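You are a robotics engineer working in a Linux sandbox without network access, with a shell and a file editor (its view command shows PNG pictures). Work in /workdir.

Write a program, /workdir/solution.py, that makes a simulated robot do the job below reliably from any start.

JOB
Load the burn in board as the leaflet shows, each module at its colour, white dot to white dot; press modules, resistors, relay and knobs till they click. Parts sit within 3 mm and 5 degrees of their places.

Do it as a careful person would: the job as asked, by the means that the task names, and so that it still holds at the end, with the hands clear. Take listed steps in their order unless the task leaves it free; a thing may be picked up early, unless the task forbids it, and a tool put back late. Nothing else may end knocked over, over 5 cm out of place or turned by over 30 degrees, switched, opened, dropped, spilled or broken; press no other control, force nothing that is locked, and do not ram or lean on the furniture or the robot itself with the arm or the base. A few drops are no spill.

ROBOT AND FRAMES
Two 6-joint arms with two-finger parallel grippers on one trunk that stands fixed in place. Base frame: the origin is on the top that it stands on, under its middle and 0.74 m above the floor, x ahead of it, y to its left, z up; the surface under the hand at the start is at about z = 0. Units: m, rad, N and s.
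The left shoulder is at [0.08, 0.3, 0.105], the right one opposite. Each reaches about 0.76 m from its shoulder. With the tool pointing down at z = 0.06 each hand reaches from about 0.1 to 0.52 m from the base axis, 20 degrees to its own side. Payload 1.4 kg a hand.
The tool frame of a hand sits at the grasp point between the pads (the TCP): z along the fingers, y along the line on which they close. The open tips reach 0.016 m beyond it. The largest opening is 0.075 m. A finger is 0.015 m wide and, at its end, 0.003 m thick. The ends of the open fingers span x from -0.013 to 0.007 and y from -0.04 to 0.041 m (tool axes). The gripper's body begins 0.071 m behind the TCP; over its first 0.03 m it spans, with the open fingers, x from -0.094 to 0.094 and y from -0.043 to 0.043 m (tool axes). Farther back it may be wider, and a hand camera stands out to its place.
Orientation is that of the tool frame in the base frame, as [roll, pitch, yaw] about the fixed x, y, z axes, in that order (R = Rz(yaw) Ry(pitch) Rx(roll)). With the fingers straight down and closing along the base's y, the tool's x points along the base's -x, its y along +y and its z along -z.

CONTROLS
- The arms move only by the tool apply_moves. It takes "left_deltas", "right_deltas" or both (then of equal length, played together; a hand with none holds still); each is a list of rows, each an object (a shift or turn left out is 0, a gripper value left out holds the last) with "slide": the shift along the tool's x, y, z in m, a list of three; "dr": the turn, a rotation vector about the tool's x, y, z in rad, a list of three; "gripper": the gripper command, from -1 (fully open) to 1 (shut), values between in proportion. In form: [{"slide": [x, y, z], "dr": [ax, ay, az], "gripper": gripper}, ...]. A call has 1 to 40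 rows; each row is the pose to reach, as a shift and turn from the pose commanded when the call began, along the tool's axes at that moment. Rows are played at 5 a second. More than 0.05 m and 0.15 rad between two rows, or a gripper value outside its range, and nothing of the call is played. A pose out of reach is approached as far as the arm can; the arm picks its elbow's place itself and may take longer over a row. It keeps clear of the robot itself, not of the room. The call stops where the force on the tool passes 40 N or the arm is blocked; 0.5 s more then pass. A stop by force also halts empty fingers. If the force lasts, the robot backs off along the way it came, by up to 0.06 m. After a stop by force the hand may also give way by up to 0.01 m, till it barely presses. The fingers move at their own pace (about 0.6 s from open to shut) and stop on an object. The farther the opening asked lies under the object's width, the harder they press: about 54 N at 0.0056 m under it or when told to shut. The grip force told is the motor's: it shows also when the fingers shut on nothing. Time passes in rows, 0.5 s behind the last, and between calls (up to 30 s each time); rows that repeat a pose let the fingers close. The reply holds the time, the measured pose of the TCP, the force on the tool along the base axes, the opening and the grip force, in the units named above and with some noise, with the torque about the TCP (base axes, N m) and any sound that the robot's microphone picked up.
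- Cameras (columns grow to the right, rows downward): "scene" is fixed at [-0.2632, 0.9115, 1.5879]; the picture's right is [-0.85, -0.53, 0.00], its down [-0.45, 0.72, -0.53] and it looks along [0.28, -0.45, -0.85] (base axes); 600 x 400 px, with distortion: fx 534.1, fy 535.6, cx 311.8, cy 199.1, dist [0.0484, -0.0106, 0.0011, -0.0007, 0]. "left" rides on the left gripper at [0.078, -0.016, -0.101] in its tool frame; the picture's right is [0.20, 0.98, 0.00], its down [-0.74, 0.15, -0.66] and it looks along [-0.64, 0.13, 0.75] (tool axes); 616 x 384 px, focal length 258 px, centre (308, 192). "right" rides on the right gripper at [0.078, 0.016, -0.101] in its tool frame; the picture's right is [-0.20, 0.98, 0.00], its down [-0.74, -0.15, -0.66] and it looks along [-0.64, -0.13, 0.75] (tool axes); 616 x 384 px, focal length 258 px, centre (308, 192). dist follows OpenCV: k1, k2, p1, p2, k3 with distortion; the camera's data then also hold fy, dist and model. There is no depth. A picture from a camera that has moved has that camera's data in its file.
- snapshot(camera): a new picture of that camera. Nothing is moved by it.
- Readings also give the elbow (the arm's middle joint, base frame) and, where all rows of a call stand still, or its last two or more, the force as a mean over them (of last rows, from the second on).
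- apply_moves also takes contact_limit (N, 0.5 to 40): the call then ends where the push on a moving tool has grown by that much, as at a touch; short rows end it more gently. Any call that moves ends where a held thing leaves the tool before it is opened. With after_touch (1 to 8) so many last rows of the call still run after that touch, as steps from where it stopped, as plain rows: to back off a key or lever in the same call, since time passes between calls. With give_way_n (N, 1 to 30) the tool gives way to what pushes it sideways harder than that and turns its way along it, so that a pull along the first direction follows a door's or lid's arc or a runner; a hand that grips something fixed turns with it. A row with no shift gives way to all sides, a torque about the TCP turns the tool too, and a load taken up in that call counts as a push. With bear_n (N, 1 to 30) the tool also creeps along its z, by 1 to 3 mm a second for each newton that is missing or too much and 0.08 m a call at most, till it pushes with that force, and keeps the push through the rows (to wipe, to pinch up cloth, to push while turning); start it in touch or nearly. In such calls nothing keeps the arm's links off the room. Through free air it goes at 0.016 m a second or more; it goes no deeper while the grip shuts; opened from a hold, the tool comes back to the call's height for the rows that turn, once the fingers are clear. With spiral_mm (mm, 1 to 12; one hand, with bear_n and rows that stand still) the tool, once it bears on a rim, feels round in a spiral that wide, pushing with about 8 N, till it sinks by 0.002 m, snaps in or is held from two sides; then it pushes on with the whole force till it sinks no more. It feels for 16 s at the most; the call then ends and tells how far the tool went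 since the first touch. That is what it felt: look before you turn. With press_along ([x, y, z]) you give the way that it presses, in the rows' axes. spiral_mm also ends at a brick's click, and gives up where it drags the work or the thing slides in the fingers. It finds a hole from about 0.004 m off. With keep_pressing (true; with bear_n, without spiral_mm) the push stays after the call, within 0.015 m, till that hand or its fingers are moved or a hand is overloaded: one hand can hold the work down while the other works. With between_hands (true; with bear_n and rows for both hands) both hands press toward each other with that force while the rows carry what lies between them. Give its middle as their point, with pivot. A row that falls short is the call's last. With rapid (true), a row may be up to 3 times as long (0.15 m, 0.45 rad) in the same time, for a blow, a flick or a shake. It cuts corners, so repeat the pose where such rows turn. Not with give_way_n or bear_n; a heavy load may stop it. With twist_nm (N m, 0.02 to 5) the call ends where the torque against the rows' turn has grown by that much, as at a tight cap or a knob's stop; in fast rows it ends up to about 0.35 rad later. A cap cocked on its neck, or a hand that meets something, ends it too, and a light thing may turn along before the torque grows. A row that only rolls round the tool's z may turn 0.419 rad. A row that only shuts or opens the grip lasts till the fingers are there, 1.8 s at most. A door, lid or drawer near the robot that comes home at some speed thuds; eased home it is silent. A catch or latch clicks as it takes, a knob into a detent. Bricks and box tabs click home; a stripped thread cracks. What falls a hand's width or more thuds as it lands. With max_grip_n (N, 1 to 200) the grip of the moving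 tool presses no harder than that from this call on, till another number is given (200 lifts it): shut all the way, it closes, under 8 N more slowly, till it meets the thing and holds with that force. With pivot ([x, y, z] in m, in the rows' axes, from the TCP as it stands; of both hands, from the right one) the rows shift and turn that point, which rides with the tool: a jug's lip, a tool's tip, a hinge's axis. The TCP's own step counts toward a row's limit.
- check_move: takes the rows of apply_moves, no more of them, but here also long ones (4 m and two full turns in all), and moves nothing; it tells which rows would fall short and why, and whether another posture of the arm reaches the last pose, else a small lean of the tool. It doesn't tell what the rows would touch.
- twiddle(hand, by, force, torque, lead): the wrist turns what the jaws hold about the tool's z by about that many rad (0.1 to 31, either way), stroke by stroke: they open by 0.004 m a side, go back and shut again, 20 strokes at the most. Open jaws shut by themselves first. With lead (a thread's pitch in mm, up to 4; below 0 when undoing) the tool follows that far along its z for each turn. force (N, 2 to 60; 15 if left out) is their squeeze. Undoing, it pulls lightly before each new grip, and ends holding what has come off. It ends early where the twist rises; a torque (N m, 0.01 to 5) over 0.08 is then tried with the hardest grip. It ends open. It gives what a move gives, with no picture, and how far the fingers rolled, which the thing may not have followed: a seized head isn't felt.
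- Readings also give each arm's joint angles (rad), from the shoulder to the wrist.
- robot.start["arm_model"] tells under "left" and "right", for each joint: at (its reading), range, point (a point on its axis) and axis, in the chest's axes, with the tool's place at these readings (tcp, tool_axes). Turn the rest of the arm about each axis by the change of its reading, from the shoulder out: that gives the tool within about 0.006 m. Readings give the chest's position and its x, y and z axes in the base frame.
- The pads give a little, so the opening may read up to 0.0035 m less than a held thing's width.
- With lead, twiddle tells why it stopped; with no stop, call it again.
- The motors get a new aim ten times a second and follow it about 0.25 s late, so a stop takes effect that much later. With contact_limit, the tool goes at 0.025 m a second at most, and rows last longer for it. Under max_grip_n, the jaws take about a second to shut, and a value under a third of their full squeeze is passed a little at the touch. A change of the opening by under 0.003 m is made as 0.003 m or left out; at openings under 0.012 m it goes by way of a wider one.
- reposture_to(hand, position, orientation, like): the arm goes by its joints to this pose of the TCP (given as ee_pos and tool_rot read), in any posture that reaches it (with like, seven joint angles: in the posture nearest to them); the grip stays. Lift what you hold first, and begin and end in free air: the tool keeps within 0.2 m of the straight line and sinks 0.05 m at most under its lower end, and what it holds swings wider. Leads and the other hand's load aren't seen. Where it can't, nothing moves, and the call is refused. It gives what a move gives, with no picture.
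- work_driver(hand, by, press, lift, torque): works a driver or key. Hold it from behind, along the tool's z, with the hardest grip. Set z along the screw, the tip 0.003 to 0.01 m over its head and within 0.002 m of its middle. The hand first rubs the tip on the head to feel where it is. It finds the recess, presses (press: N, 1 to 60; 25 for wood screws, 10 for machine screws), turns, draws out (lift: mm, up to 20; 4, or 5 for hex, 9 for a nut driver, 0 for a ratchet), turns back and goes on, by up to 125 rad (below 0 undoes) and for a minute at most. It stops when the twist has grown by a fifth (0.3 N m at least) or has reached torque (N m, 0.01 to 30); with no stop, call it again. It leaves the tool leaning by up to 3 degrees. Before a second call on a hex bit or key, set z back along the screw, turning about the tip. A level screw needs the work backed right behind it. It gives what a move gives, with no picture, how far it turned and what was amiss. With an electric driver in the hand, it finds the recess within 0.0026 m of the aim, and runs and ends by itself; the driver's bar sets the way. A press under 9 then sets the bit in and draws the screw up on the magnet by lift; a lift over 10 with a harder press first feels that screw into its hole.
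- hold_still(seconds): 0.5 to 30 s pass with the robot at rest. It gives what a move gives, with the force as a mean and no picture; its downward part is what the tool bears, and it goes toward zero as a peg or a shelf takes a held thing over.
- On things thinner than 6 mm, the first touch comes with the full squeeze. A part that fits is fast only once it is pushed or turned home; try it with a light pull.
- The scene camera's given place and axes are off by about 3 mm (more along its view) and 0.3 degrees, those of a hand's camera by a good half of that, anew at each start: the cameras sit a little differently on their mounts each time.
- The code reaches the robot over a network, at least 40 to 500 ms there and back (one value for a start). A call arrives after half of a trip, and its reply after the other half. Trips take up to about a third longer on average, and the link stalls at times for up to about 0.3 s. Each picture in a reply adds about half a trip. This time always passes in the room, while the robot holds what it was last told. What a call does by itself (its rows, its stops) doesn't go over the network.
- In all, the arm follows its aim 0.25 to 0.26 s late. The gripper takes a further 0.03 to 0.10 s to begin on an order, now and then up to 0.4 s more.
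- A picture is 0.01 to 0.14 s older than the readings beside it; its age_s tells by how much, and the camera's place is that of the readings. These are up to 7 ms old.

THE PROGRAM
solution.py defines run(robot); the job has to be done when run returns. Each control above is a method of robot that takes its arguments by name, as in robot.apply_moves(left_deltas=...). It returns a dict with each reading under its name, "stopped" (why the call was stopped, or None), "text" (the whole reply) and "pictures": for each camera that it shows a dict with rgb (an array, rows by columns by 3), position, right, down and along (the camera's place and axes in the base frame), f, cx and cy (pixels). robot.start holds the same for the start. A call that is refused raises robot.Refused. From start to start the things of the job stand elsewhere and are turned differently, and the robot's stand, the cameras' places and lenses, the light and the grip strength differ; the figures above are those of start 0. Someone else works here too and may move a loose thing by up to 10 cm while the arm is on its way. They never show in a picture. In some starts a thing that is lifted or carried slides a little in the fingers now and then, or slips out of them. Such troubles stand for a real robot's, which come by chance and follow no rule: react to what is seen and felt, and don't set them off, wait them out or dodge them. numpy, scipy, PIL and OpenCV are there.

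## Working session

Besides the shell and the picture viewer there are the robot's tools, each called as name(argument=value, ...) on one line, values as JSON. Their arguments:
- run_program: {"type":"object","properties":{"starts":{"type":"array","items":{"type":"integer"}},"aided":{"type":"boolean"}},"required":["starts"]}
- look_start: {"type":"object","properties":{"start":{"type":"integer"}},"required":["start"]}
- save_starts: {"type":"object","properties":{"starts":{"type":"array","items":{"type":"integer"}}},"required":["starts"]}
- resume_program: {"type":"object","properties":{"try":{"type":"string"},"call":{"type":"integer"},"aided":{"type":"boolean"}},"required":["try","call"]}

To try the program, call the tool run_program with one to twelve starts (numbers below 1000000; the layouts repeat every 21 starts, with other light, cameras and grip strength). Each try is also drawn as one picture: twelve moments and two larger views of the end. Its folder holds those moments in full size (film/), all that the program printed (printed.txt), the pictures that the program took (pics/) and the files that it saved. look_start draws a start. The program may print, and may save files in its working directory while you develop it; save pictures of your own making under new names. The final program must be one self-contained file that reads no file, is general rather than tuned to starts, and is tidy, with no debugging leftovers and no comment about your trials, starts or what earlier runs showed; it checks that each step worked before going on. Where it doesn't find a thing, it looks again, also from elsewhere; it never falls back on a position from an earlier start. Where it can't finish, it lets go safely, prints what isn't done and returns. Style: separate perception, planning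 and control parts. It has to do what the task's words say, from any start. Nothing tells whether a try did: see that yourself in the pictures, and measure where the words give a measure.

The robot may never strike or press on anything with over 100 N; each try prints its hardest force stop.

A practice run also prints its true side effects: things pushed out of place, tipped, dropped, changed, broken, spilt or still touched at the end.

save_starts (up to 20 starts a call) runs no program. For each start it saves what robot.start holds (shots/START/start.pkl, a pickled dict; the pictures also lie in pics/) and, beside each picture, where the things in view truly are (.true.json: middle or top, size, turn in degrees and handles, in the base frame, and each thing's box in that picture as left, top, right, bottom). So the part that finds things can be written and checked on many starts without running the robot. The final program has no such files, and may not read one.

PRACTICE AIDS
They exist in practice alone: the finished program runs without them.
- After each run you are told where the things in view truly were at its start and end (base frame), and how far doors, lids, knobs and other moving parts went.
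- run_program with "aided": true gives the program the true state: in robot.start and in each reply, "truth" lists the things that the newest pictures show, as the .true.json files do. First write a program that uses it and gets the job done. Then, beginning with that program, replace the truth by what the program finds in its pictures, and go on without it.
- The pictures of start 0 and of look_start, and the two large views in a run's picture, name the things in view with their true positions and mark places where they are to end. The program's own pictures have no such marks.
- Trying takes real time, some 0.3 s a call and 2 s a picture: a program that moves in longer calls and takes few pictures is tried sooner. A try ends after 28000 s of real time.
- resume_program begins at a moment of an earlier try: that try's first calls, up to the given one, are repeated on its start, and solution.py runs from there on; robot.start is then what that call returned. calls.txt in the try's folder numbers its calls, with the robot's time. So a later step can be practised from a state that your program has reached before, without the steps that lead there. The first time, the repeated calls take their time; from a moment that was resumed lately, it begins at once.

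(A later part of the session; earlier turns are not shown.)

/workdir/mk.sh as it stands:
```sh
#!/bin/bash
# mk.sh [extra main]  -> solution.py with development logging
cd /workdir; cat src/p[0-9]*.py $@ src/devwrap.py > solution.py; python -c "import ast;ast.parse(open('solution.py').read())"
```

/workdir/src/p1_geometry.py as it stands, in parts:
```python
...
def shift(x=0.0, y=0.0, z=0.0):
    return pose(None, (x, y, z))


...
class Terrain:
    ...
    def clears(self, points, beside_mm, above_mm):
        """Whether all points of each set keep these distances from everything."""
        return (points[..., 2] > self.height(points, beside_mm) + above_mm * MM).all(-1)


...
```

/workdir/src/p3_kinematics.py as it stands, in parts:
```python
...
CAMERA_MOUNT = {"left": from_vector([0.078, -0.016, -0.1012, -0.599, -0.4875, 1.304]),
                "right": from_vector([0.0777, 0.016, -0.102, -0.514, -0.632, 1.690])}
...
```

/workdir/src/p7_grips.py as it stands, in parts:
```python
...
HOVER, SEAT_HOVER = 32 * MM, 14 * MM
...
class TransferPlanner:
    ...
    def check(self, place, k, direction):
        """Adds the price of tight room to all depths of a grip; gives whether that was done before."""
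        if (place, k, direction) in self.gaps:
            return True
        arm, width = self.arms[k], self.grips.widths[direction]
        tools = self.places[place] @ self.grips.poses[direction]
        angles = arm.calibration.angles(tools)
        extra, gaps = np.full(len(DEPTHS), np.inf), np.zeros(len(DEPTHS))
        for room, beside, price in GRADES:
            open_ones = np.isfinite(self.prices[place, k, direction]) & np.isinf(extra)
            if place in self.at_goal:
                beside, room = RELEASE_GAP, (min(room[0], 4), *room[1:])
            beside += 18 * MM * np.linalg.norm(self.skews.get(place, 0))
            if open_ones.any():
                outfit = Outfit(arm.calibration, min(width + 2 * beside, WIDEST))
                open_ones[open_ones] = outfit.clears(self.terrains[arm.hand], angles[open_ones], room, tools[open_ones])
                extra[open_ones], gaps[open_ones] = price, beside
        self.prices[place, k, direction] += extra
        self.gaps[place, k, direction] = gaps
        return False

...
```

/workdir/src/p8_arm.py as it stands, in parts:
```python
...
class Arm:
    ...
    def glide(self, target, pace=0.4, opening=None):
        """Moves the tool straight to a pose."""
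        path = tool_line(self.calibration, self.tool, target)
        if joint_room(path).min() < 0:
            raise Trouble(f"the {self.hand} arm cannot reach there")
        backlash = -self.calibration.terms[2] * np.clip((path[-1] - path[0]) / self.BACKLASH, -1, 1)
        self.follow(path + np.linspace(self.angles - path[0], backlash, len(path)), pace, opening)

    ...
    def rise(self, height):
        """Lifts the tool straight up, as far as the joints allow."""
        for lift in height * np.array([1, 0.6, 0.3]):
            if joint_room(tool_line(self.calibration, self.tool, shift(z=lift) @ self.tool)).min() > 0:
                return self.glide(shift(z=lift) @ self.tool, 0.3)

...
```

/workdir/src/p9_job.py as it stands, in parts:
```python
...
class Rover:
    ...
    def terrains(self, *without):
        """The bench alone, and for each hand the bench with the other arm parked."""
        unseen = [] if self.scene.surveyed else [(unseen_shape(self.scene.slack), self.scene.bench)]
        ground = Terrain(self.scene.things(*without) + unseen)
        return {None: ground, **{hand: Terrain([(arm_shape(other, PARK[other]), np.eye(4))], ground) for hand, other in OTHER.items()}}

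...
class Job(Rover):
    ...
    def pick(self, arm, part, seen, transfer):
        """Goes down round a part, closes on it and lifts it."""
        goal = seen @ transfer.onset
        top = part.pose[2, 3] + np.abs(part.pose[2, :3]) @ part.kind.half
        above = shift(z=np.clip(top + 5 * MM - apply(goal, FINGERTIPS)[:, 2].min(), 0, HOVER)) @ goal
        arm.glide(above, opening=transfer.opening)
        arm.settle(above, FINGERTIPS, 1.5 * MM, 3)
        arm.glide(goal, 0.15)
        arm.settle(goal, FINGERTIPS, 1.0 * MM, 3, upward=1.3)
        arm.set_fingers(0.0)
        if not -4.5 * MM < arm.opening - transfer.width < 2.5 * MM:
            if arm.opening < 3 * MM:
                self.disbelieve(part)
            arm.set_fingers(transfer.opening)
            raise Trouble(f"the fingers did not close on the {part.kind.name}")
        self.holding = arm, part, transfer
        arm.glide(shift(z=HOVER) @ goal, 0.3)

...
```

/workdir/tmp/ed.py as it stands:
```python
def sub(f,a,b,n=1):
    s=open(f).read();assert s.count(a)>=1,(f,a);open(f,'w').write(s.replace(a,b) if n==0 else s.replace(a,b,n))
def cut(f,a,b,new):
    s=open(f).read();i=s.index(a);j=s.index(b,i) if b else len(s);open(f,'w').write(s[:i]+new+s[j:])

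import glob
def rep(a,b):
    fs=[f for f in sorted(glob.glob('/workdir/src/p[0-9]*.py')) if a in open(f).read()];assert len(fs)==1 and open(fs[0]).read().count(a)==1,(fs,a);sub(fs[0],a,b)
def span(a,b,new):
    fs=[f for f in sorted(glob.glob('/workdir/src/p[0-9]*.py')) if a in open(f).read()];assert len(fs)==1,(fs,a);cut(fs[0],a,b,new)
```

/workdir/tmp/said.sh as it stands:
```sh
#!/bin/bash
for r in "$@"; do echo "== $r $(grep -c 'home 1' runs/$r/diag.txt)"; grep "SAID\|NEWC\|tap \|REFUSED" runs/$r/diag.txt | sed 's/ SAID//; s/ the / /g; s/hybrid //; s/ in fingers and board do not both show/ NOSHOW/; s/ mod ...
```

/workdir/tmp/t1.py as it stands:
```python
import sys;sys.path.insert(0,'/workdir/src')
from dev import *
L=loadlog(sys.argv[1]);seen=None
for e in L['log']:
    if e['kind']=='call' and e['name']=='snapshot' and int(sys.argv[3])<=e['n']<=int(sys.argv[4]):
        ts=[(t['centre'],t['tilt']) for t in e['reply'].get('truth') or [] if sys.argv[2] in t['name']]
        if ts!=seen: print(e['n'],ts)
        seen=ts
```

```bash
cd /workdir; PYTHONPATH=tmp python - <<'E'
from ed import *
rep('''        self.holding = arm, part, transfer
        arm.glide(shift(z=HOVER) @ goal, 0.3)''','''        self.holding = arm, part, transfer
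        arm.rise(HOVER)''')
E
python tmp/t1.py 016_start14 relay 1 300; cat tmp/v.py; python tmp/v.py 1 016_start14:270,277
```

```text
6 []
"v.py scale run:n[,n..] ... shows logged hand pictures"
import sys;sys.path.insert(0,'/workdir/src')
from dev import *
sc=float(sys.argv[1]);ims=[]
for a in sys.argv[2:]:
    run,ns=a.split(':');ns=[int(x) for x in ns.split(',')];L=loadlog(run);al=[e['n'] for e in L['log'] if e['kind']=='view'];ns=[max(m for m in al if m<=n) for n in ns]
    L,arms,vs=logviews(run,L,lambda e:e['n'] in ns);by={e['n']:e['by'] for e in L['log'] if e['kind']=='view'}
    ims+=[label(draw(v,[],sc,None,1.3),'%s %d %s'%(run,v.n,by[v.n])) for v in vs]
tile(ims,max(1,int(1250/ims[0].shape[1])),'/workdir/tmp/a.png')
```

View /workdir/tmp/a.png

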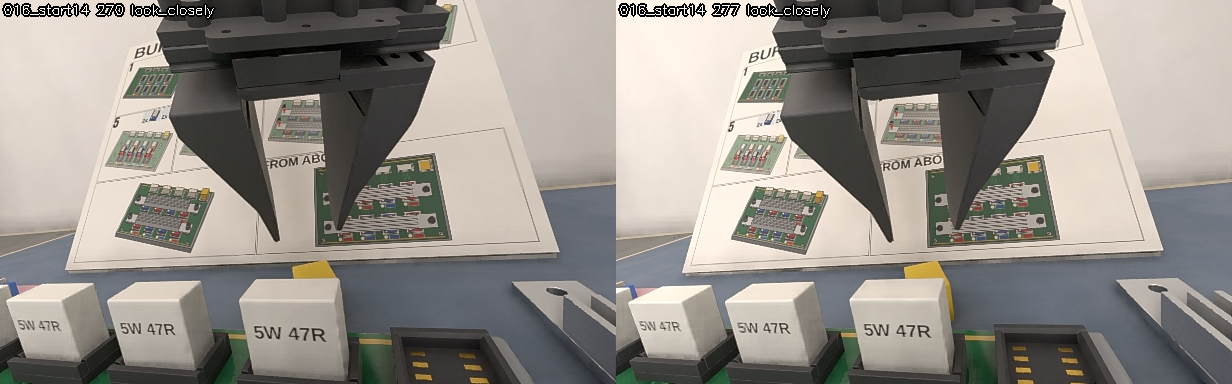

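```bash
cd /workdir; PYTHONPATH=tmp python - <<'E'
from ed import *
rep('''        """Adds the price of tight room to all depths of a grip; gives whether that was done before."""''',
'''        """Adds the price of tight room and a blocked view to all depths of a grip; gives whether that was done before."""''')
rep('''        self.prices[place, k, direction] += extra
''','''        if place not in self.at_goal:
            eyes = (shift(z=HOVER) @ tools @ CAMERA_MOUNT[arm.hand])[:, :3, 3]
            extra += 3 * ~self.terrains[None].clears(np.linspace(self.places[place][:3, 3], eyes, 40, axis=1), 0, 0)
        self.prices[place, k, direction] += extra
''')
E
python tmp/rp.py 016_start14 268; grep -c "left the tool" runs/*/diag.txt | grep -v ":0"; ls runs | cut -c1-3 | uniq -c | paste -sd' '
```

```text
268 relay [[-0.348 -0.    -0.938  0.481]
 [ 0.938  0.    -0.348 -0.103]
 [ 0.    -1.     0.     0.011]
 [ 0.     0.     0.     1.   ]] ('right', np.float32(4.537634)) 3.1533844470977783
runs/014_start0/diag.txt:4
runs/014_start1/diag.txt:8
runs/014_start2/diag.txt:2
runs/014_start3/diag.txt:4
      1 002       1 003       2 004       1 005       1 006       3 007       2 008       8 009       9 010       1 011       1 012       3 013       4 014       2 015       8 016
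```

```bash
cd /workdir; grep -c "left the tool\|slipped" runs/*/printed.txt | grep -v ":0"; grep -l "left the tool" runs/*/calls.txt; ls runs/016_start7; ./mk.sh; python tmp/undef.py
```

```text
calls.txt
diag.txt
film
film.png
log.pkl
pics
printed.txt
solution.py
undefined set()
unused []
write-only attributes {'chain'}
unknown attributes set()
```

run_program(starts=[15,16,17,18,19,42,43,44,45,46,47,48], aided=true)

```text
start 15: the program did not end by itself; ended at 135 s after 51 calls; force stops 0; side effects: none; picture: runs/017_start15/film.png
truly, at the start (base frame, m): heat sink middle [0.483, -0.126, 0.011], turned 95.0 degrees; heat sink middle [0.293, -0.221, 0.011], turned 10.0 degrees; red hybrid module middle [0.304, 0.301, 0.015], turned 44.0 degrees; blue hybrid module middle [0.271, 0.161, 0.015], turned -92.0 degrees; blue hybrid module middle [0.354, 0.374, 0.009], turned 20.0 degrees; red hybrid module middle [0.401, 0.188, 0.015], turned -1.0 degrees; blue hybrid module middle [0.46, 0.153, 0.015], turned -92.0 degrees; red hybrid module middle [0.543, 0.299, 0.009], turned -159.0 degrees; blue hybrid module middle [0.273, 0.219, 0.015], turned -92.0 degrees; red hybrid module middle [0.334, 0.158, 0.015], turned -92.0 degrees; load resistor middle [0.48, 0.039, 0.006], turned 5.0 degrees; load resistor middle [0.206, 0.024, 0.006], turned -109.0 degrees; load resistor middle [0.271, 0.389, 0.006], turned -164.0 degrees; load resistor middle [0.498, 0.22, 0.01], turned 21.0 degrees; push knob middle [0.214, -0.045, 0.009], turned 142.0 degrees; push knob middle [0.448, -0.352, 0.009], turned 76.0 degrees
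truly, at the end (base frame, m): heat sink middle [0.483, -0.126, 0.011], turned 95.0 degrees; heat sink middle [0.293, -0.221, 0.011], turned 10.0 degrees; red hybrid module middle [0.304, 0.301, 0.015], turned 44.0 degrees; blue hybrid module middle [0.271, 0.161, 0.015], turned -92.0 degrees; blue hybrid module middle [0.354, 0.374, 0.009], turned 20.0 degrees; red hybrid module middle [0.401, 0.188, 0.015], turned -1.0 degrees; blue hybrid module middle [0.46, 0.153, 0.015], turned -92.0 degrees; red hybrid module middle [0.543, 0.299, 0.009], turned -159.0 degrees; blue hybrid module middle [0.273, 0.219, 0.015], turned -92.0 degrees; red hybrid module middle [0.334, 0.158, 0.015], turned -92.0 degrees; load resistor middle [0.48, 0.039, 0.006], turned 5.0 degrees; load resistor middle [0.206, 0.024, 0.006], turned -109.0 degrees; load resistor middle [0.271, 0.389, 0.006], turned -164.0 degrees; load resistor middle [0.498, 0.22, 0.01], turned 21.0 degrees; push knob middle [0.214, -0.045, 0.009], turned 142.0 degrees; push knob middle [0.448, -0.352, 0.009], turned 76.0 degrees

start 16: the program ran to its end; ended at 1430 s after 787 calls; force stops 0; side effects: none; picture: runs/017_start16/film.png
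truly, at the start (base frame, m): heat sink middle [0.332, -0.258, 0.011], turned 5.0 degrees; heat sink middle [0.37, -0.369, 0.011], turned 3.0 degrees; red hybrid module middle [0.298, 0.175, 0.015], turned -90.0 degrees; blue hybrid module middle [0.091, 0.031, 0.009], turned -36.0 degrees; blue hybrid module middle [0.361, 0.175, 0.015], turned 90.0 degrees; red hybrid module middle [0.361, 0.117, 0.015], turned -90.0 degrees; blue hybrid module middle [0.431, 0.042, 0.009], turned 96.0 degrees; red hybrid module middle [0.424, 0.175, 0.015], turned 90.0 degrees; blue hybrid module middle [0.066, 0.148, 0.009], turned -138.0 degrees; red hybrid module middle [0.298, 0.117, 0.015], turned -90.0 degrees; load resistor middle [0.312, 0.267, 0.01], turned -1.0 degrees; load resistor middle [0.427, -0.019, 0.006], turned -83.0 degrees; load resistor middle [0.437, -0.068, 0.006], turned -157.0 degrees; load resistor middle [0.13, -0.072, 0.006], turned 100.0 degrees; push knob middle [0.132, -0.144, 0.009], turned -12.0 degrees; push knob middle [0.267, -0.452, 0.009], turned 56.0 degrees
truly, at the end (base frame, m): heat sink middle [0.312, -0.08, 0.052], turned 90.0 degrees; heat sink middle [0.243, -0.08, 0.052], turned 90.0 degrees; red hybrid module middle [0.244, -0.008, 0.033], turned -90.0 degrees; blue hybrid module middle [0.312, -0.104, 0.033], turned -90.0 degrees; blue hybrid module middle [0.312, -0.008, 0.033], turned -90.0 degrees; red hybrid module middle [0.244, -0.152, 0.033], turned -90.0 degrees; blue hybrid module middle [0.244, -0.104, 0.033], turned -90.0 degrees; red hybrid module middle [0.312, -0.056, 0.033], turned -90.0 degrees; blue hybrid module middle [0.244, -0.056, 0.033], turned -90.0 degrees; red hybrid module middle [0.312, -0.152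, 0.033], turned -90.0 degrees; load resistor middle [0.368, -0.008, 0.038], turned -90.0 degrees; load resistor middle [0.368, -0.056, 0.038], turned 89.0 degrees; load resistor middle [0.368, -0.104, 0.038], turned 90.0 degrees; load resistor middle [0.368, -0.152, 0.038], turned -90.0 degrees; push knob middle [0.244, 0.028, 0.056], turned -9.0 degrees; push knob middle [0.244, -0.188, 0.056], turned 127.0 degrees
calls 787 pics 116 sim 1430 cpu 177 {'moves': 30, 'tries': 24, 'taps': 1, 'searches': 0} said 4 ['resistor 3: the resistor is not where it was', 'red module 1: the part has slipped from the left hand', 'red module 2: the red module has slid too far in the fingers'] ['knob 4: the knob is not where it was']

start 17: the program ran to its end; ended at 1637 s after 890 calls; force stops 0; side effects: none; picture: runs/017_start17/film.png
truly, at the start (base frame, m): heat sink middle [0.34, -0.198, 0.011], turned -8.0 degrees; heat sink middle [0.264, -0.295, 0.011], turned -1.0 degrees; red hybrid module middle [0.423, 0.367, 0.009], turned 22.0 degrees; blue hybrid module middle [0.285, 0.167, 0.015], turned -90.0 degrees; blue hybrid module middle [0.411, 0.225, 0.015], turned 90.0 degrees; red hybrid module middle [0.411, 0.167, 0.015], turned -90.0 degrees; blue hybrid module middle [0.482, 0.144, 0.015], turned -148.0 degrees; red hybrid module middle [0.498, 0.21, 0.015], turned 7.0 degrees; blue hybrid module middle [0.264, 0.237, 0.015], turned -1.0 degrees; red hybrid module middle [0.348, 0.167, 0.015], turned -90.0 degrees; load resistor middle [0.63, 0.272, 0.006], turned -3.0 degrees; load resistor middle [0.593, 0.216, 0.006], turned -155.0 degrees; load resistor middle [0.152, 0.029, 0.006], turned 150.0 degrees; load resistor middle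 [0.176, 0.382, 0.006], turned -170.0 degrees; push knob middle [0.449, -0.387, 0.009], turned 108.0 degrees; push knob middle [0.172, -0.02, 0.009], turned 173.0 degrees
truly, at the end (base frame, m): heat sink middle [0.362, -0.03, 0.052], turned 90.0 degrees; heat sink middle [0.295, -0.03, 0.052], turned 90.0 degrees; red hybrid module middle [0.294, 0.042, 0.033], turned -90.0 degrees; blue hybrid module middle [0.362, -0.054, 0.033], turned -90.0 degrees; blue hybrid module middle [0.294, -0.006, 0.033], turned -90.0 degrees; red hybrid module middle [0.294, -0.102, 0.033], turned -90.0 degrees; blue hybrid module middle [0.294, -0.054, 0.033], turned -90.0 degrees; red hybrid module middle [0.362, -0.006, 0.033], turned -89.0 degrees; blue hybrid module middle [0.362, 0.042, 0.033], turned -89.0 degrees; red hybrid module middle [0.362, -0.102, 0.033], turned -90.0 degrees; load resistor middle [0.418, -0.006, 0.038], turned 90.0 degrees; load resistor middle [0.418, -0.054, 0.038], turned -90.0 degrees; load resistor middle [0.418, -0.102, 0.038], turned -89.0 degrees; load resistor middle [0.418, 0.042, 0.038], turned 90.0 degrees; push knob middle [0.362, -0.138, 0.056], turned 124.0 degrees; push knob middle [0.362, 0.078, 0.056], turned -94.0 degrees
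calls 890 pics 133 sim 1636 cpu 200 {'moves': 30, 'tries': 25, 'taps': 2, 'searches': 0} said 4 ['resistor 2: no clear way for the right arm', 'resistor 2: the resistor is not home', 'blue module 1: the blue module has slid too far in the fingers'] ['red module 3: the part has slipped from the left hand']

start 18: the program ran to its end; ended at 1823 s after 806 calls; force stops 0; side effects: none; picture: runs/017_start18/film.png
truly, at the start (base frame, m): heat sink middle [0.356, -0.225, 0.011], turned -1.0 degrees; heat sink middle [0.189, -0.447, 0.011], turned -179.0 degrees; red hybrid module middle [0.392, 0.282, 0.015], turned 52.0 degrees; blue hybrid module middle [0.208, 0.006, 0.009], turned -106.0 degrees; blue hybrid module middle [0.411, 0.225, 0.015], turned 90.0 degrees; red hybrid module middle [0.411, 0.167, 0.015], turned -90.0 degrees; blue hybrid module middle [0.469, 0.134, 0.013], turned 177.0 degrees; red hybrid module middle [0.661, 0.235, 0.009], turned -123.0 degrees; red hybrid module middle [0.348, 0.167, 0.015], turned -90.0 degrees; load resistor middle [0.38, 0.369, 0.006], turned 86.0 degrees; load resistor middle [0.496, 0.074, 0.006], turned -68.0 degrees; load resistor middle [0.598, 0.281, 0.006], turned -132.0 degrees; load resistor middle [0.345, 0.221, 0.012], turned 135.0 degrees; push knob middle [0.481, -0.337, 0.009], turned 13.0 degrees; push knob middle [0.324, -0.374, 0.009], turned -45.0 degrees; push knob middle [0.471, -0.031, 0.009], turned -30.0 degrees
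truly, at the end (base frame, m): heat sink middle [0.361, -0.03, 0.052], turned 90.0 degrees; heat sink middle [0.295, -0.03, 0.052], turned -90.0 degrees; blue hybrid module middle [0.362, 0.042, 0.033], turned -90.0 degrees; red hybrid module middle [0.362, -0.102, 0.033], turned -90.0 degrees; blue hybrid module middle [0.362, -0.054, 0.033], turned -90.0 degrees; red hybrid module middle [0.362, -0.006, 0.033], turned -90.0 degrees; red hybrid module middle [0.294, -0.102, 0.032], turned -90.0 degrees; load resistor middle [0.418, 0.042, 0.038], turned -90.0 degrees; load resistor middle [0.418, -0.102, 0.038], turned 90.0 degrees; load resistor middle [0.418, -0.006, 0.038], turned -89.0 degrees; load resistor middle [0.418, -0.054, 0.038], turned 90.0 degrees; push knob middle [0.294, 0.078, 0.056], turned -80.0 degrees; push knob middle [0.294, -0.138, 0.056], turned 7.0 degrees; push knob middle [0.362, 0.078, 0.056], turned -147.0 degrees; push knob middle [0.362, -0.138, 0.056], turned -33.0 degrees; relay middle [0.418, -0.144, 0.04], turned -90.0 degrees
calls 806 pics 132 sim 1823 cpu 218 {'moves': 29, 'tries': 21, 'taps': 1, 'searches': 1} said 3 ['resistor 1: the resistor is not where it was', 'blue module 4: the blue module has slid too far in the fingers', 'knob 3: the knob is not where it was'] []

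start 19: the program ran to its end; ended at 1473 s after 787 calls; force stops 0; side effects: none; picture: runs/017_start19/film.png
truly, at the start (base frame, m): heat sink middle [0.379, -0.259, 0.011], turned -6.0 degrees; heat sink middle [0.176, -0.375, 0.011], turned 73.0 degrees; red hybrid module middle [0.348, 0.225, 0.015], turned -90.0 degrees; blue hybrid module middle [0.188, 0.032, 0.009], turned -169.0 degrees; blue hybrid module middle [0.411, 0.225, 0.015], turned 90.0 degrees; red hybrid module middle [0.427, 0.175, 0.015], turned 64.0 degrees; blue hybrid module middle [0.494, 0.105, 0.009], turned 146.0 degrees; red hybrid module middle [0.474, 0.225, 0.015], turned 90.0 degrees; blue hybrid module middle [0.25, 0.227, 0.014], turned 144.0 degrees; red hybrid module middle [0.348, 0.167, 0.015], turned -90.0 degrees; load resistor middle [0.419, 0.369, 0.006], turned 110.0 degrees; load resistor middle [0.417, 0.272, 0.012], turned 89.0 degrees; load resistor middle [0.503, 0.386, 0.006], turned 94.0 degrees; load resistor middle [0.497, -0.009, 0.006], turned 10.0 degrees; push knob middle [0.269, -0.363, 0.009], turned 109.0 degrees; push knob middle [0.346, -0.452, 0.009], turned 117.0 degrees
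truly, at the end (base frame, m): heat sink middle [0.363, -0.03, 0.052], turned 90.0 degrees; heat sink middle [0.294, -0.031, 0.052], turned -90.0 degrees; red hybrid module middle [0.294, 0.042, 0.033], turned -90.0 degrees; blue hybrid module middle [0.294, -0.054, 0.033], turned -89.0 degrees; blue hybrid module middle [0.294, -0.006, 0.033], turned -90.0 degrees; red hybrid module middle [0.362, -0.102, 0.033], turned -90.0 degrees; blue hybrid module middle [0.362, -0.054, 0.033], turned -90.0 degrees; red hybrid module middle [0.362, -0.006, 0.033], turned -89.0 degrees; blue hybrid module middle [0.362, 0.042, 0.033], turned -90.0 degrees; red hybrid module middle [0.294, -0.102, 0.033], turned -90.0 degrees; load resistor middle [0.418, -0.006, 0.038], turned 90.0 degrees; load resistor middle [0.418, -0.054, 0.038], turned 90.0 degrees; load resistor middle [0.418, 0.042, 0.038], turned -90.0 degrees; load resistor middle [0.418, -0.102, 0.038], turned -90.0 degrees; push knob middle [0.362, -0.138, 0.056], turned 164.0 degrees; push knob middle [0.294, -0.138, 0.056], turned 165.0 degrees
calls 787 pics 122 sim 1473 cpu 158 {'moves': 30, 'tries': 23, 'taps': 0, 'searches': 1} said 1 ['blue module 1: the blue module has slid too far in the fingers'] []

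start 42: the program ran to its end; ended at 8512 s after 4690 calls; force stops 1, the hardest at 40 N; side effects: none; picture: runs/017_start42/film.png
truly, at the start (base frame, m): heat sink middle [0.271, -0.348, 0.011], turned -157.0 degrees; heat sink middle [0.442, -0.337, 0.011], turned -89.0 degrees; red hybrid module middle [0.348, 0.325, 0.015], turned -90.0 degrees; blue hybrid module middle [0.184, 0.153, 0.009], turned 128.0 degrees; blue hybrid module middle [0.411, 0.325, 0.015], turned 90.0 degrees; red hybrid module middle [0.411, 0.267, 0.015], turned -90.0 degrees; blue hybrid module middle [0.49, 0.243, 0.015], turned 8.0 degrees; red hybrid module middle [0.474, 0.325, 0.015], turned 90.0 degrees; blue hybrid module middle [0.208, 0.387, 0.009], turned -56.0 degrees; red hybrid module middle [0.3, 0.299, 0.015], turned 176.0 degrees; load resistor middle [0.561, 0.415, 0.006], turned -4.0 degrees; load resistor middle [0.361, 0.424, 0.009], turned 107.0 degrees; load resistor middle [0.212, 0.458, 0.006], turned 32.0 degrees; load resistor middle [0.382, 0.228, 0.01], turned -159.0 degrees; push knob middle [0.338, -0.122, 0.009], turned 104.0 degrees; push knob middle [0.414, -0.134, 0.009], turned -15.0 degrees
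truly, at the end (base frame, m): heat sink middle [0.293, 0.071, 0.052], turned -90.0 degrees; heat sink middle [0.361, 0.071, 0.052], turned 90.0 degrees; red hybrid module middle [0.362, 0.094, 0.033], turned -90.0 degrees; blue hybrid module middle [0.294, 0.046, 0.033], turned -90.0 degrees; blue hybrid module middle [0.362, 0.142, 0.033], turned -90.0 degrees; red hybrid module middle [0.294, 0.142, 0.033], turned -89.0 degrees; blue hybrid module middle [0.294, 0.094, 0.033], turned -89.0 degrees; red hybrid module middle [0.362, -0.002, 0.033], turned -90.0 degrees; blue hybrid module middle [0.362, 0.046, 0.033], turned -91.0 degrees; red hybrid module middle [0.294, -0.002, 0.033], turned -90.0 degrees; load resistor middle [0.418, 0.046, 0.038], turned -90.0 degrees; load resistor middle [0.418, 0.142, 0.038], turned 89.0 degrees; load resistor middle [0.418, -0.002, 0.038], turned 90.0 degrees; load resistor middle [0.418, 0.094, 0.038], turned 89.0 degrees; push knob middle [0.324, -0.217, 0.009], turned 124.0 degrees; push knob middle [0.294, -0.038, 0.056], turned -132.0 degrees
calls 4690 pics 706 sim 8512 cpu 713 {'moves': 95, 'tries': 270, 'taps': 5, 'searches': 5} said 85 ['resistor 1: the part has slipped from the left hand', 'resistor 2: the resistor has slid too far in the fingers', 'resistor 2: the resistor in the fingers and the board do not both show'] ['not done: knob 1, knob 3']

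start 43: the program did not end by itself; ended at 134 s after 51 calls; force stops 0; side effects: none; picture: runs/017_start43/film.png
truly, at the start (base frame, m): heat sink middle [0.357, -0.451, 0.011], turned -170.0 degrees; heat sink middle [0.373, -0.277, 0.011], turned -6.0 degrees; red hybrid module middle [0.34, 0.264, 0.015], turned -50.0 degrees; blue hybrid module middle [0.217, 0.175, 0.009], turned -144.0 degrees; blue hybrid module middle [0.423, 0.32, 0.015], turned 118.0 degrees; red hybrid module middle [0.447, 0.204, 0.015], turned -69.0 degrees; blue hybrid module middle [0.494, 0.119, 0.009], turned -147.0 degrees; red hybrid module middle [0.482, 0.255, 0.015], turned 90.0 degrees; blue hybrid module middle [0.282, 0.271, 0.015], turned 17.0 degrees; red hybrid module middle [0.356, 0.198, 0.015], turned -90.0 degrees; load resistor middle [0.18, 0.029, 0.006], turned -60.0 degrees; load resistor middle [0.549, 0.263, 0.006], turned 58.0 degrees; load resistor middle [0.22, 0.103, 0.006], turned 97.0 degrees; load resistor middle [0.482, 0.384, 0.006], turned -146.0 degrees; push knob middle [0.609, -0.289, 0.009], turned 159.0 degrees; push knob middle [0.493, -0.082, 0.009], turned -173.0 degrees
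truly, at the end (base frame, m): heat sink middle [0.357, -0.451, 0.011], turned -170.0 degrees; heat sink middle [0.373, -0.277, 0.011], turned -6.0 degrees; red hybrid module middle [0.34, 0.264, 0.015], turned -50.0 degrees; blue hybrid module middle [0.217, 0.175, 0.009], turned -144.0 degrees; blue hybrid module middle [0.423, 0.32, 0.015], turned 118.0 degrees; red hybrid module middle [0.447, 0.204, 0.015], turned -69.0 degrees; blue hybrid module middle [0.494, 0.119, 0.009], turned -147.0 degrees; red hybrid module middle [0.482, 0.255, 0.015], turned 90.0 degrees; blue hybrid module middle [0.282, 0.271, 0.015], turned 17.0 degrees; red hybrid module middle [0.356, 0.198, 0.015], turned -90.0 degrees; load resistor middle [0.18, 0.029, 0.006], turned -60.0 degrees; load resistor middle [0.549, 0.263, 0.006], turned 58.0 degrees; load resistor middle [0.22, 0.103, 0.006], turned 97.0 degrees; load resistor middle [0.482, 0.384, 0.006], turned -146.0 degrees; push knob middle [0.609, -0.289, 0.009], turned 159.0 degrees; push knob middle [0.493, -0.082, 0.009], turned -173.0 degrees

start 44: the program ran to its end; ended at 1527 s after 848 calls; force stops 0; side effects: none; picture: runs/017_start44/film.png
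truly, at the start (base frame, m): heat sink middle [0.238, -0.203, 0.011], turned 177.0 degrees; heat sink middle [0.275, -0.317, 0.011], turned 179.0 degrees; red hybrid module middle [0.348, 0.225, 0.015], turned -90.0 degrees; blue hybrid module middle [0.244, 0.169, 0.013], turned 129.0 degrees; blue hybrid module middle [0.403, 0.217, 0.015], turned 108.0 degrees; red hybrid module middle [0.431, 0.155, 0.015], turned 69.0 degrees; blue hybrid module middle [0.47, 0.086, 0.009], turned -48.0 degrees; red hybrid module middle [0.52, 0.231, 0.012], turned -76.0 degrees; blue hybrid module middle [0.239, 0.234, 0.012], turned -100.0 degrees; red hybrid module middle [0.343, 0.132, 0.013], turned -154.0 degrees; load resistor middle [0.474, 0.355, 0.006], turned 180.0 degrees; load resistor middle [0.283, 0.366, 0.006], turned -6.0 degrees; load resistor middle [0.459, 0.217, 0.012], turned 71.0 degrees; load resistor middle [0.407, 0.359, 0.006], turned 177.0 degrees; push knob middle [0.316, -0.444, 0.009], turned 134.0 degrees; push knob middle [0.533, -0.324, 0.009], turned 53.0 degrees
truly, at the end (base frame, m): heat sink middle [0.362, -0.031, 0.052], turned -90.0 degrees; heat sink middle [0.293, -0.031, 0.052], turned -90.0 degrees; red hybrid module middle [0.362, -0.006, 0.033], turned -90.0 degrees; blue hybrid module middle [0.362, -0.054, 0.033], turned -90.0 degrees; blue hybrid module middle [0.294, -0.006, 0.033], turned -90.0 degrees; red hybrid module middle [0.362, -0.102, 0.033], turned -91.0 degrees; blue hybrid module middle [0.294, -0.054, 0.033], turned -90.0 degrees; red hybrid module middle [0.294, -0.102, 0.033], turned -90.0 degrees; blue hybrid module middle [0.362, 0.042, 0.033], turned -89.0 degrees; red hybrid module middle [0.294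, 0.042, 0.033], turned -90.0 degrees; load resistor middle [0.418, -0.054, 0.038], turned -90.0 degrees; load resistor middle [0.418, 0.042, 0.038], turned 90.0 degrees; load resistor middle [0.418, -0.102, 0.038], turned 90.0 degrees; load resistor middle [0.418, -0.006, 0.038], turned 90.0 degrees; push knob middle [0.294, -0.138, 0.056], turned -165.0 degrees; push knob middle [0.362, -0.138, 0.056], turned 82.0 degrees
calls 848 pics 122 sim 1527 cpu 214 {'moves': 30, 'tries': 28, 'taps': 1, 'searches': 2} said 3 ['blue module 2: the blue module has slid too far in the fingers', 'blue module 4: the fingers did not close on the blue module', 'red module 4: no red module is found within reach'] []

start 45: the program ran to its end; ended at 1685 s after 879 calls; force stops 0; side effects: none; picture: runs/017_start45/film.png
truly, at the start (base frame, m): heat sink middle [0.296, -0.103, 0.011], turned -3.0 degrees; heat sink middle [0.542, -0.261, 0.011], turned -153.0 degrees; red hybrid module middle [0.365, 0.373, 0.015], turned -113.0 degrees; blue hybrid module middle [0.285, 0.267, 0.015], turned -90.0 degrees; blue hybrid module middle [0.424, 0.457, 0.009], turned -88.0 degrees; red hybrid module middle [0.411, 0.267, 0.015], turned -90.0 degrees; blue hybrid module middle [0.493, 0.271, 0.015], turned 151.0 degrees; red hybrid module middle [0.548, 0.395, 0.009], turned -99.0 degrees; blue hybrid module middle [0.296, 0.341, 0.015], turned 40.0 degrees; red hybrid module middle [0.348, 0.267, 0.015], turned -90.0 degrees; load resistor middle [0.492, 0.184, 0.006], turned 157.0 degrees; load resistor middle [0.448, 0.335, 0.012], turned 40.0 degrees; load resistor middle [0.173, 0.377, 0.006], turned -179.0 degrees; load resistor middle [0.492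, 0.49, 0.006], turned -8.0 degrees; push knob middle [0.356, -0.253, 0.009], turned -19.0 degrees; push knob middle [0.179, 0.087, 0.009], turned 54.0 degrees
truly, at the end (base frame, m): heat sink middle [0.362, 0.07, 0.052], turned -90.0 degrees; heat sink middle [0.294, 0.071, 0.052], turned -90.0 degrees; red hybrid module middle [0.362, 0.094, 0.033], turned -91.0 degrees; blue hybrid module middle [0.294, 0.046, 0.033], turned -90.0 degrees; blue hybrid module middle [0.362, 0.142, 0.033], turned -91.0 degrees; red hybrid module middle [0.362, -0.002, 0.033], turned -90.0 degrees; blue hybrid module middle [0.362, 0.046, 0.033], turned -90.0 degrees; red hybrid module middle [0.294, 0.142, 0.033], turned -90.0 degrees; blue hybrid module middle [0.294, 0.094, 0.033], turned -90.0 degrees; red hybrid module middle [0.294, -0.002, 0.033], turned -90.0 degrees; load resistor middle [0.418, -0.002, 0.038], turned -90.0 degrees; load resistor middle [0.418, 0.046, 0.038], turned -90.0 degrees; load resistor middle [0.418, 0.094, 0.038], turned -90.0 degrees; load resistor middle [0.418, 0.142, 0.038], turned -90.0 degrees; push knob middle [0.362, -0.038, 0.056], turned 120.0 degrees; push knob middle [0.362, 0.178, 0.056], turned 92.0 degrees
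calls 879 pics 129 sim 1685 cpu 192 {'moves': 30, 'tries': 26, 'taps': 1, 'searches': 1} said 4 ['resistor 1: the resistor in the fingers and the board do not both show', 'resistor 3: the part has slipped from the left hand', 'resistor 4: the resistor is not home'] ['red module 1: the red module is not where it was']

start 46: the program ran to its end; ended at 1624 s after 815 calls; force stops 0; side effects: none; picture: runs/017_start46/film.png
truly, at the start (base frame, m): heat sink middle [0.344, -0.273, 0.011], turned -1.0 degrees; heat sink middle [0.378, -0.335, 0.011], turned 0.0 degrees; red hybrid module middle [0.348, 0.175, 0.015], turned -90.0 degrees; blue hybrid module middle [0.285, 0.117, 0.015], turned -90.0 degrees; blue hybrid module middle [0.38, 0.235, 0.015], turned 177.0 degrees; red hybrid module middle [0.411, 0.117, 0.015], turned -90.0 degrees; blue hybrid module middle [0.494, 0.112, 0.015], turned 91.0 degrees; red hybrid module middle [0.537, 0.312, 0.009], turned 153.0 degrees; blue hybrid module middle [0.266, 0.178, 0.015], turned 43.0 degrees; red hybrid module middle [0.352, 0.079, 0.012], turned -62.0 degrees; load resistor middle [0.588, 0.286, 0.006], turned 177.0 degrees; load resistor middle [0.175, 0.08, 0.006], turned 114.0 degrees; load resistor middle [0.283, 0.342, 0.006], turned -22.0 degrees; load resistor middle [0.506, 0.041, 0.006], turned 172.0 degrees; push knob middle [0.616, -0.393, 0.009], turned -47.0 degrees; push knob middle [0.322, -0.503, 0.009], turned 171.0 degrees
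truly, at the end (base frame, m): heat sink middle [0.361, -0.081, 0.052], turned 90.0 degrees; heat sink middle [0.295, -0.08, 0.052], turned 90.0 degrees; red hybrid module middle [0.362, -0.056, 0.033], turned -90.0 degrees; blue hybrid module middle [0.362, -0.104, 0.033], turned -90.0 degrees; blue hybrid module middle [0.362, -0.008, 0.033], turned -90.0 degrees; red hybrid module middle [0.362, -0.152, 0.033], turned -90.0 degrees; blue hybrid module middle [0.294, -0.104, 0.033], turned -90.0 degrees; red hybrid module middle [0.294, -0.008, 0.033], turned -89.0 degrees; blue hybrid module middle [0.294, -0.056, 0.033], turned -90.0 degrees; red hybrid module middle [0.294, -0.152, 0.033], turned -90.0 degrees; load resistor middle [0.418, -0.056, 0.038], turned 90.0 degrees; load resistor middle [0.418, -0.104, 0.038], turned 90.0 degrees; load resistor middle [0.418, -0.008, 0.038], turned -90.0 degrees; load resistor middle [0.418, -0.152, 0.038], turned 90.0 degrees; push knob middle [0.362, 0.028, 0.056], turned -159.0 degrees; push knob middle [0.362, -0.188, 0.056], turned -11.0 degrees
calls 815 pics 118 sim 1624 cpu 159 {'moves': 29, 'tries': 22, 'taps': 1, 'searches': 1} said 3 ['resistor 3: the part has slipped from the right hand', 'blue module 1: the blue module is not where it was', 'red module 4: the red module has slid too far in the fingers'] []

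start 47: the program ran to its end; ended at 1598 s after 747 calls; force stops 0; side effects: none; picture: runs/017_start47/film.png
truly, at the start (base frame, m): heat sink middle [0.313, -0.17, 0.011], turned -6.0 degrees; heat sink middle [0.343, -0.268, 0.011], turned 2.0 degrees; red hybrid module middle [0.344, 0.29, 0.015], turned -65.0 degrees; blue hybrid module middle [0.2, 0.181, 0.009], turned 55.0 degrees; blue hybrid module middle [0.411, 0.275, 0.015], turned 90.0 degrees; red hybrid module middle [0.404, 0.192, 0.015], turned -142.0 degrees; blue hybrid module middle [0.505, 0.144, 0.009], turned -8.0 degrees; red hybrid module middle [0.474, 0.275, 0.015], turned 90.0 degrees; blue hybrid module middle [0.237, 0.366, 0.012], turned -102.0 degrees; red hybrid module middle [0.348, 0.217, 0.015], turned -90.0 degrees; load resistor middle [0.618, 0.356, 0.006], turned -95.0 degrees; load resistor middle [0.43, 0.394, 0.006], turned 123.0 degrees; load resistor middle [0.287, 0.179, 0.01], turned -26.0 degrees; load resistor middle [0.532, 0.337, 0.006], turned 104.0 degrees; push knob middle [0.195, -0.352, 0.009], turned 26.0 degrees; push knob middle [0.26, -0.395, 0.009], turned -86.0 degrees
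truly, at the end (base frame, m): heat sink middle [0.362, 0.019, 0.052], turned 90.0 degrees; heat sink middle [0.293, 0.02, 0.052], turned 90.0 degrees; red hybrid module middle [0.294, 0.092, 0.033], turned -90.0 degrees; blue hybrid module middle [0.362, -0.004, 0.033], turned -90.0 degrees; blue hybrid module middle [0.294, 0.044, 0.033], turned -90.0 degrees; red hybrid module middle [0.294, -0.052, 0.033], turned -90.0 degrees; blue hybrid module middle [0.294, -0.004, 0.033], turned -90.0 degrees; red hybrid module middle [0.362, 0.044, 0.033], turned -90.0 degrees; blue hybrid module middle [0.362, 0.092, 0.033], turned -89.0 degrees; red hybrid module middle [0.362, -0.052, 0.033], turned -90.0 degrees; load resistor middle [0.418, 0.044, 0.038], turned -90.0 degrees; load resistor middle [0.418, 0.092, 0.038], turned -90.0 degrees; load resistor middle [0.418, -0.052, 0.038], turned 90.0 degrees; load resistor middle [0.418, -0.004, 0.038], turned 90.0 degrees; push knob middle [0.362, -0.088, 0.056], turned 136.0 degrees; push knob middle [0.294, -0.088, 0.056], turned -28.0 degrees
calls 747 pics 109 sim 1598 cpu 173 {'moves': 27, 'tries': 23, 'taps': 1, 'searches': 0} said 0 [] []

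start 48: the simulator could not run this start; take another
```

```bash
cd /workdir; for s in 15 43; do ls runs/017_start$s; cat runs/017_start$s/printed.txt | tail -5; tail -3 runs/017_start$s/calls.txt | cut -c1-200; done; tmp/said.sh $(ls runs | grep ^017 | grep -v "t15\|t43\|t48\|t42"); grep "SAID\|home" runs/017_start42/diag.txt | sed 's/ SAID//; s/ the / /g' | cut -c1-60 | head -60 | paste -sd'|'
```

```text
calls.txt
film
film.png
pics
printed.txt
solution.py
49 129.5 s snapshot
50 135.2 s apply_moves
51 135.3 s snapshot
calls.txt
film
film.png
pics
printed.txt
solution.py
49 130.4 s snapshot
50 133.3 s apply_moves
51 133.4 s snapshot
== 017_start16 18
162 R 3: R GONE|392 redM 1: part has slipped from left hand|439   tap True|457 redM 2: redM has slid too far in fingers|610   NEWCOMER knob [ 0.353 -0.252  0.028] 1.59 l0.94+0.8|757 knob 4: knob GONE
== 017_start17 18
114 R 2: no clear way for right arm|171 R 2: R is not home|275   tap True|327   tap True|446 blueM 1: blueM has slid too far in fingers|625 redM 3: part has slipped from left hand
== 017_start18 19
52 R 1: R GONE|157   tap True|533 blueM 4: blueM has slid too far in fingers|715 knob 3: knob GONE
== 017_start19 19
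350 blueM 1: blueM has slid too far in fingers
== 017_start44 19
456 blueM 2: blueM has slid too far in fingers|522   tap True|591 blueM 4: fingers did not close on blueM|643 redM 4: no redM is found within reach
== 017_start45 19
93 R 1: R NOSHOW|214 R 3: part has slipped from left hand|279   NEWCOMER redM [0.466 0.346 0.015] 1.67 l0.30+0.0 l0.44+0.8|324   tap False|324 R 4: R is not home|478 redM 1: redM GONE
== 017_start46 18
195 R 3: part has slipped from right hand|253   tap True|294 blueM 1: blueM GONE|561 redM 4: redM has slid too far in fingers
== 017_start47 19
350   tap True
63 resistor 1: part has slipped from left hand|240 resistor 1: clicked 0 home 1|297 resistor 2: resistor has slid too far in fingers|320 resistor 2: resistor in fingers and board do not both sh|350 resistor 2: resistor in fingers and board do not both sh|352 resistor 2: something lies where resistor was to be set |372 resistor 2: resistor in fingers and board do not both sh|374 resistor 2: something lies where resistor was to be set |479 resistor 2: resistor has slid too far in fingers|693 resistor 3: resistor has slid too far in fingers|716 resistor 3: resistor in fingers and board do not both sh|776 resistor 3: resistor in fingers and board do not both sh|791 resistor 3: resistor has slid too far in fingers|843 resistor 3: clicked 1 home 1|882 resistor 4: clicked 1 home 1|903 relay 1: part has slipped from right hand|924 relay 1: left arm fell short: stopped in row 1 (left han|928 relay 1: relay is not where it was|936 relay 1: relay is not where it was|955 relay 1: left arm fell short: row 4 (row 4: arm would me|1005 relay 1: clicked 1 home 1|1166 blue module 1: blue module does not go in|1169 blue module 1: something lies where blue module was to |1191 blue module 1: blue module in fingers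 and board do not |1367 blue module 1: blue module does not go in|1505 blue module 1: blue module does not go in|1527 blue module 1: blue module in fingers and board do not |1544 blue module 1: blue module has slid too far in fingers|1551 red module 1: red module cannot be reached|1570 red module 1: red module in fingers and board do not bo|1608 red module 1: clicked 1 home 1|1653 blue module 2: clicked 1 home 1|1656 red module 2: red module is not where it was|1661 red module 2: red module cannot be reached|1664 red module 2: heat sink is not where it was|1859 red module 2: red module does not go in|1892 red module 2: clicked 1 home 1|1892 red module 3: no red module is found within reach|2049 red module 3: red module does not go in|2234 red module 3: red module does not go in|2254 red module 3: red module in fingers and board do not bo|2406 red module 3: red module does not go in|2466 blue module 3: clicked 1 home 1|2480 blue module 4: blue module has slid too far in fingers|2481 blue module 4: part has slipped from left hand|2533 blue module 4: clicked 0 home 1|2710 red module 4: red module does not go in|2766 red module 4: clicked 1 home 1|2771 resistor 2: resistor is not where it was|2802 resistor 2: resistor in fingers and board do not both s|2877 resistor 2: clicked 0 home 1|3061 blue module 1: blue module does not go in|3220 blue module 1: blue module does not go in|3243 blue module 1: blue module has slid too far in fingers|3265 blue module 1: blue module in fingers and board do not |3391 blue module 1: clicked 0 home 1|3551 red module 3: red module does not go in|3574 red module 3: red module in fingers and board do not bo|3596 red module 3: red module in fingers and board do not bo|3772 red module 3: red module does not go in
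```

```bash
cd /workdir; awk '$1<=300' runs/017_start42/diag.txt | cut -c1-170; ls -la runs/017_start42/log.pkl
```

```text
50 survey 19 parts, least merit 1.32 l0.78+0.9 l0.72+0.9 l0.61+0.9 l0.82+0.9 l0.82+0.9 l0.90+0.9 l0.30+0.7 l0.45+0.8
53   NEWCOMER heat sink [0.13  0.476 0.035] 1.78 l0.79+1.0
62  pick resistor left at 0.230 0.456 0.005 tilt 5>5 w28 cost 5.1 final 0 l0.91+0.9
63    call apply_moves {'stopped': 'stopped in row 34 (left hand): the held thing left the tool; the commanded pose is now the measured one'}
63   down at 0.155 -0.130
63 SAID resistor 1: the part has slipped from the left hand
71   search resistor -> 4 l0.70+0.9
78  pick resistor left at 0.378 0.413 0.008 tilt 10>10 w28 cost 5.3 final 0 l0.75+0.9
83   down at 0.305 0.355 h0.67+0.5
95  pick resistor left at 0.300 0.356 0.011 tilt 35>45 w28 cost 3.3 final 0 l0.84+1.0
100   down at 0.365 0.265 h0.44+0.9
107  pick resistor left at 0.363 0.268 0.019 tilt 5>5 w28 cost 1.5 final 1 l0.85+0.9
119   lined up held moved 2.0mm 0.7deg, board off 4.6mm h0.78+0.7 B0.44/208 h0.63+0.6 B0.85/420 h0.64+0.7 B0.87/403
126   lined up held moved 0.4mm 2.1deg, board off 4.8mm h0.69+0.6 B0.88/383
132   lined up held moved 0.4mm 2.1deg, board off 6.0mm h0.64+0.6 B0.86/380
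140   lined up held moved 0.2mm 0.0deg, board off 4.8mm h0.61+0.6 B0.87/386
152   lined up held moved 0.4mm 1.9deg, board off 5.3mm h0.70+0.6 B0.87/397
167   lined up held moved 0.6mm 0.1deg, board off 5.7mm h0.71+0.7 B0.85/383 h0.73+0.7 B0.87/389
175   lined up held moved 0.3mm 0.1deg, board off 5.4mm h0.74+0.7 B0.87/390
187   lined up held moved 0.2mm 0.1deg, board off 5.4mm h0.74+0.6 B0.86/385
199   lined up held moved 0.1mm 0.1deg, board off 5.1mm h0.72+0.6 B0.87/403
206   pressed 4 steps
217   lined up held moved 0.3mm 0.1deg, board off 4.4mm h0.72+0.6 B0.85/369 h0.82+0.6 B0.87/402
224   pressed 4 steps
239   pressed 1 steps B0.85/433 s0.93+0.9 B0.87/500
240   tap True
240 resistor 1: clicked 0 home 1
249  pick resistor left at 0.584 0.397 0.005 tilt 45>45 w28 cost 6.5 final 0 l0.61+0.8
254   down at 0.210 0.085 h0.77+0.4
263  pick resistor left at 0.208 0.092 0.005 tilt 30>50 w28 cost 3.4 final 0 l0.95+0.9
268   down at 0.365 0.265 h0.47+0.8
276  pick resistor left at 0.366 0.267 0.020 tilt 10>10 w28 cost 1.5 final 1 l0.67+0.9
292   lined up held moved 0.8mm 3.1deg, board off 3.9mm h0.72+0.7 B0.86/552 h0.57+0.6 B0.81/481
297   lined up h0.79+0.7 B0.84/482
297 SAID resistor 2: the resistor has slid too far in the fingers
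-rw-r--r-- 1 agent agent 301130757 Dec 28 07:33 runs/017_start42/log.pkl
```

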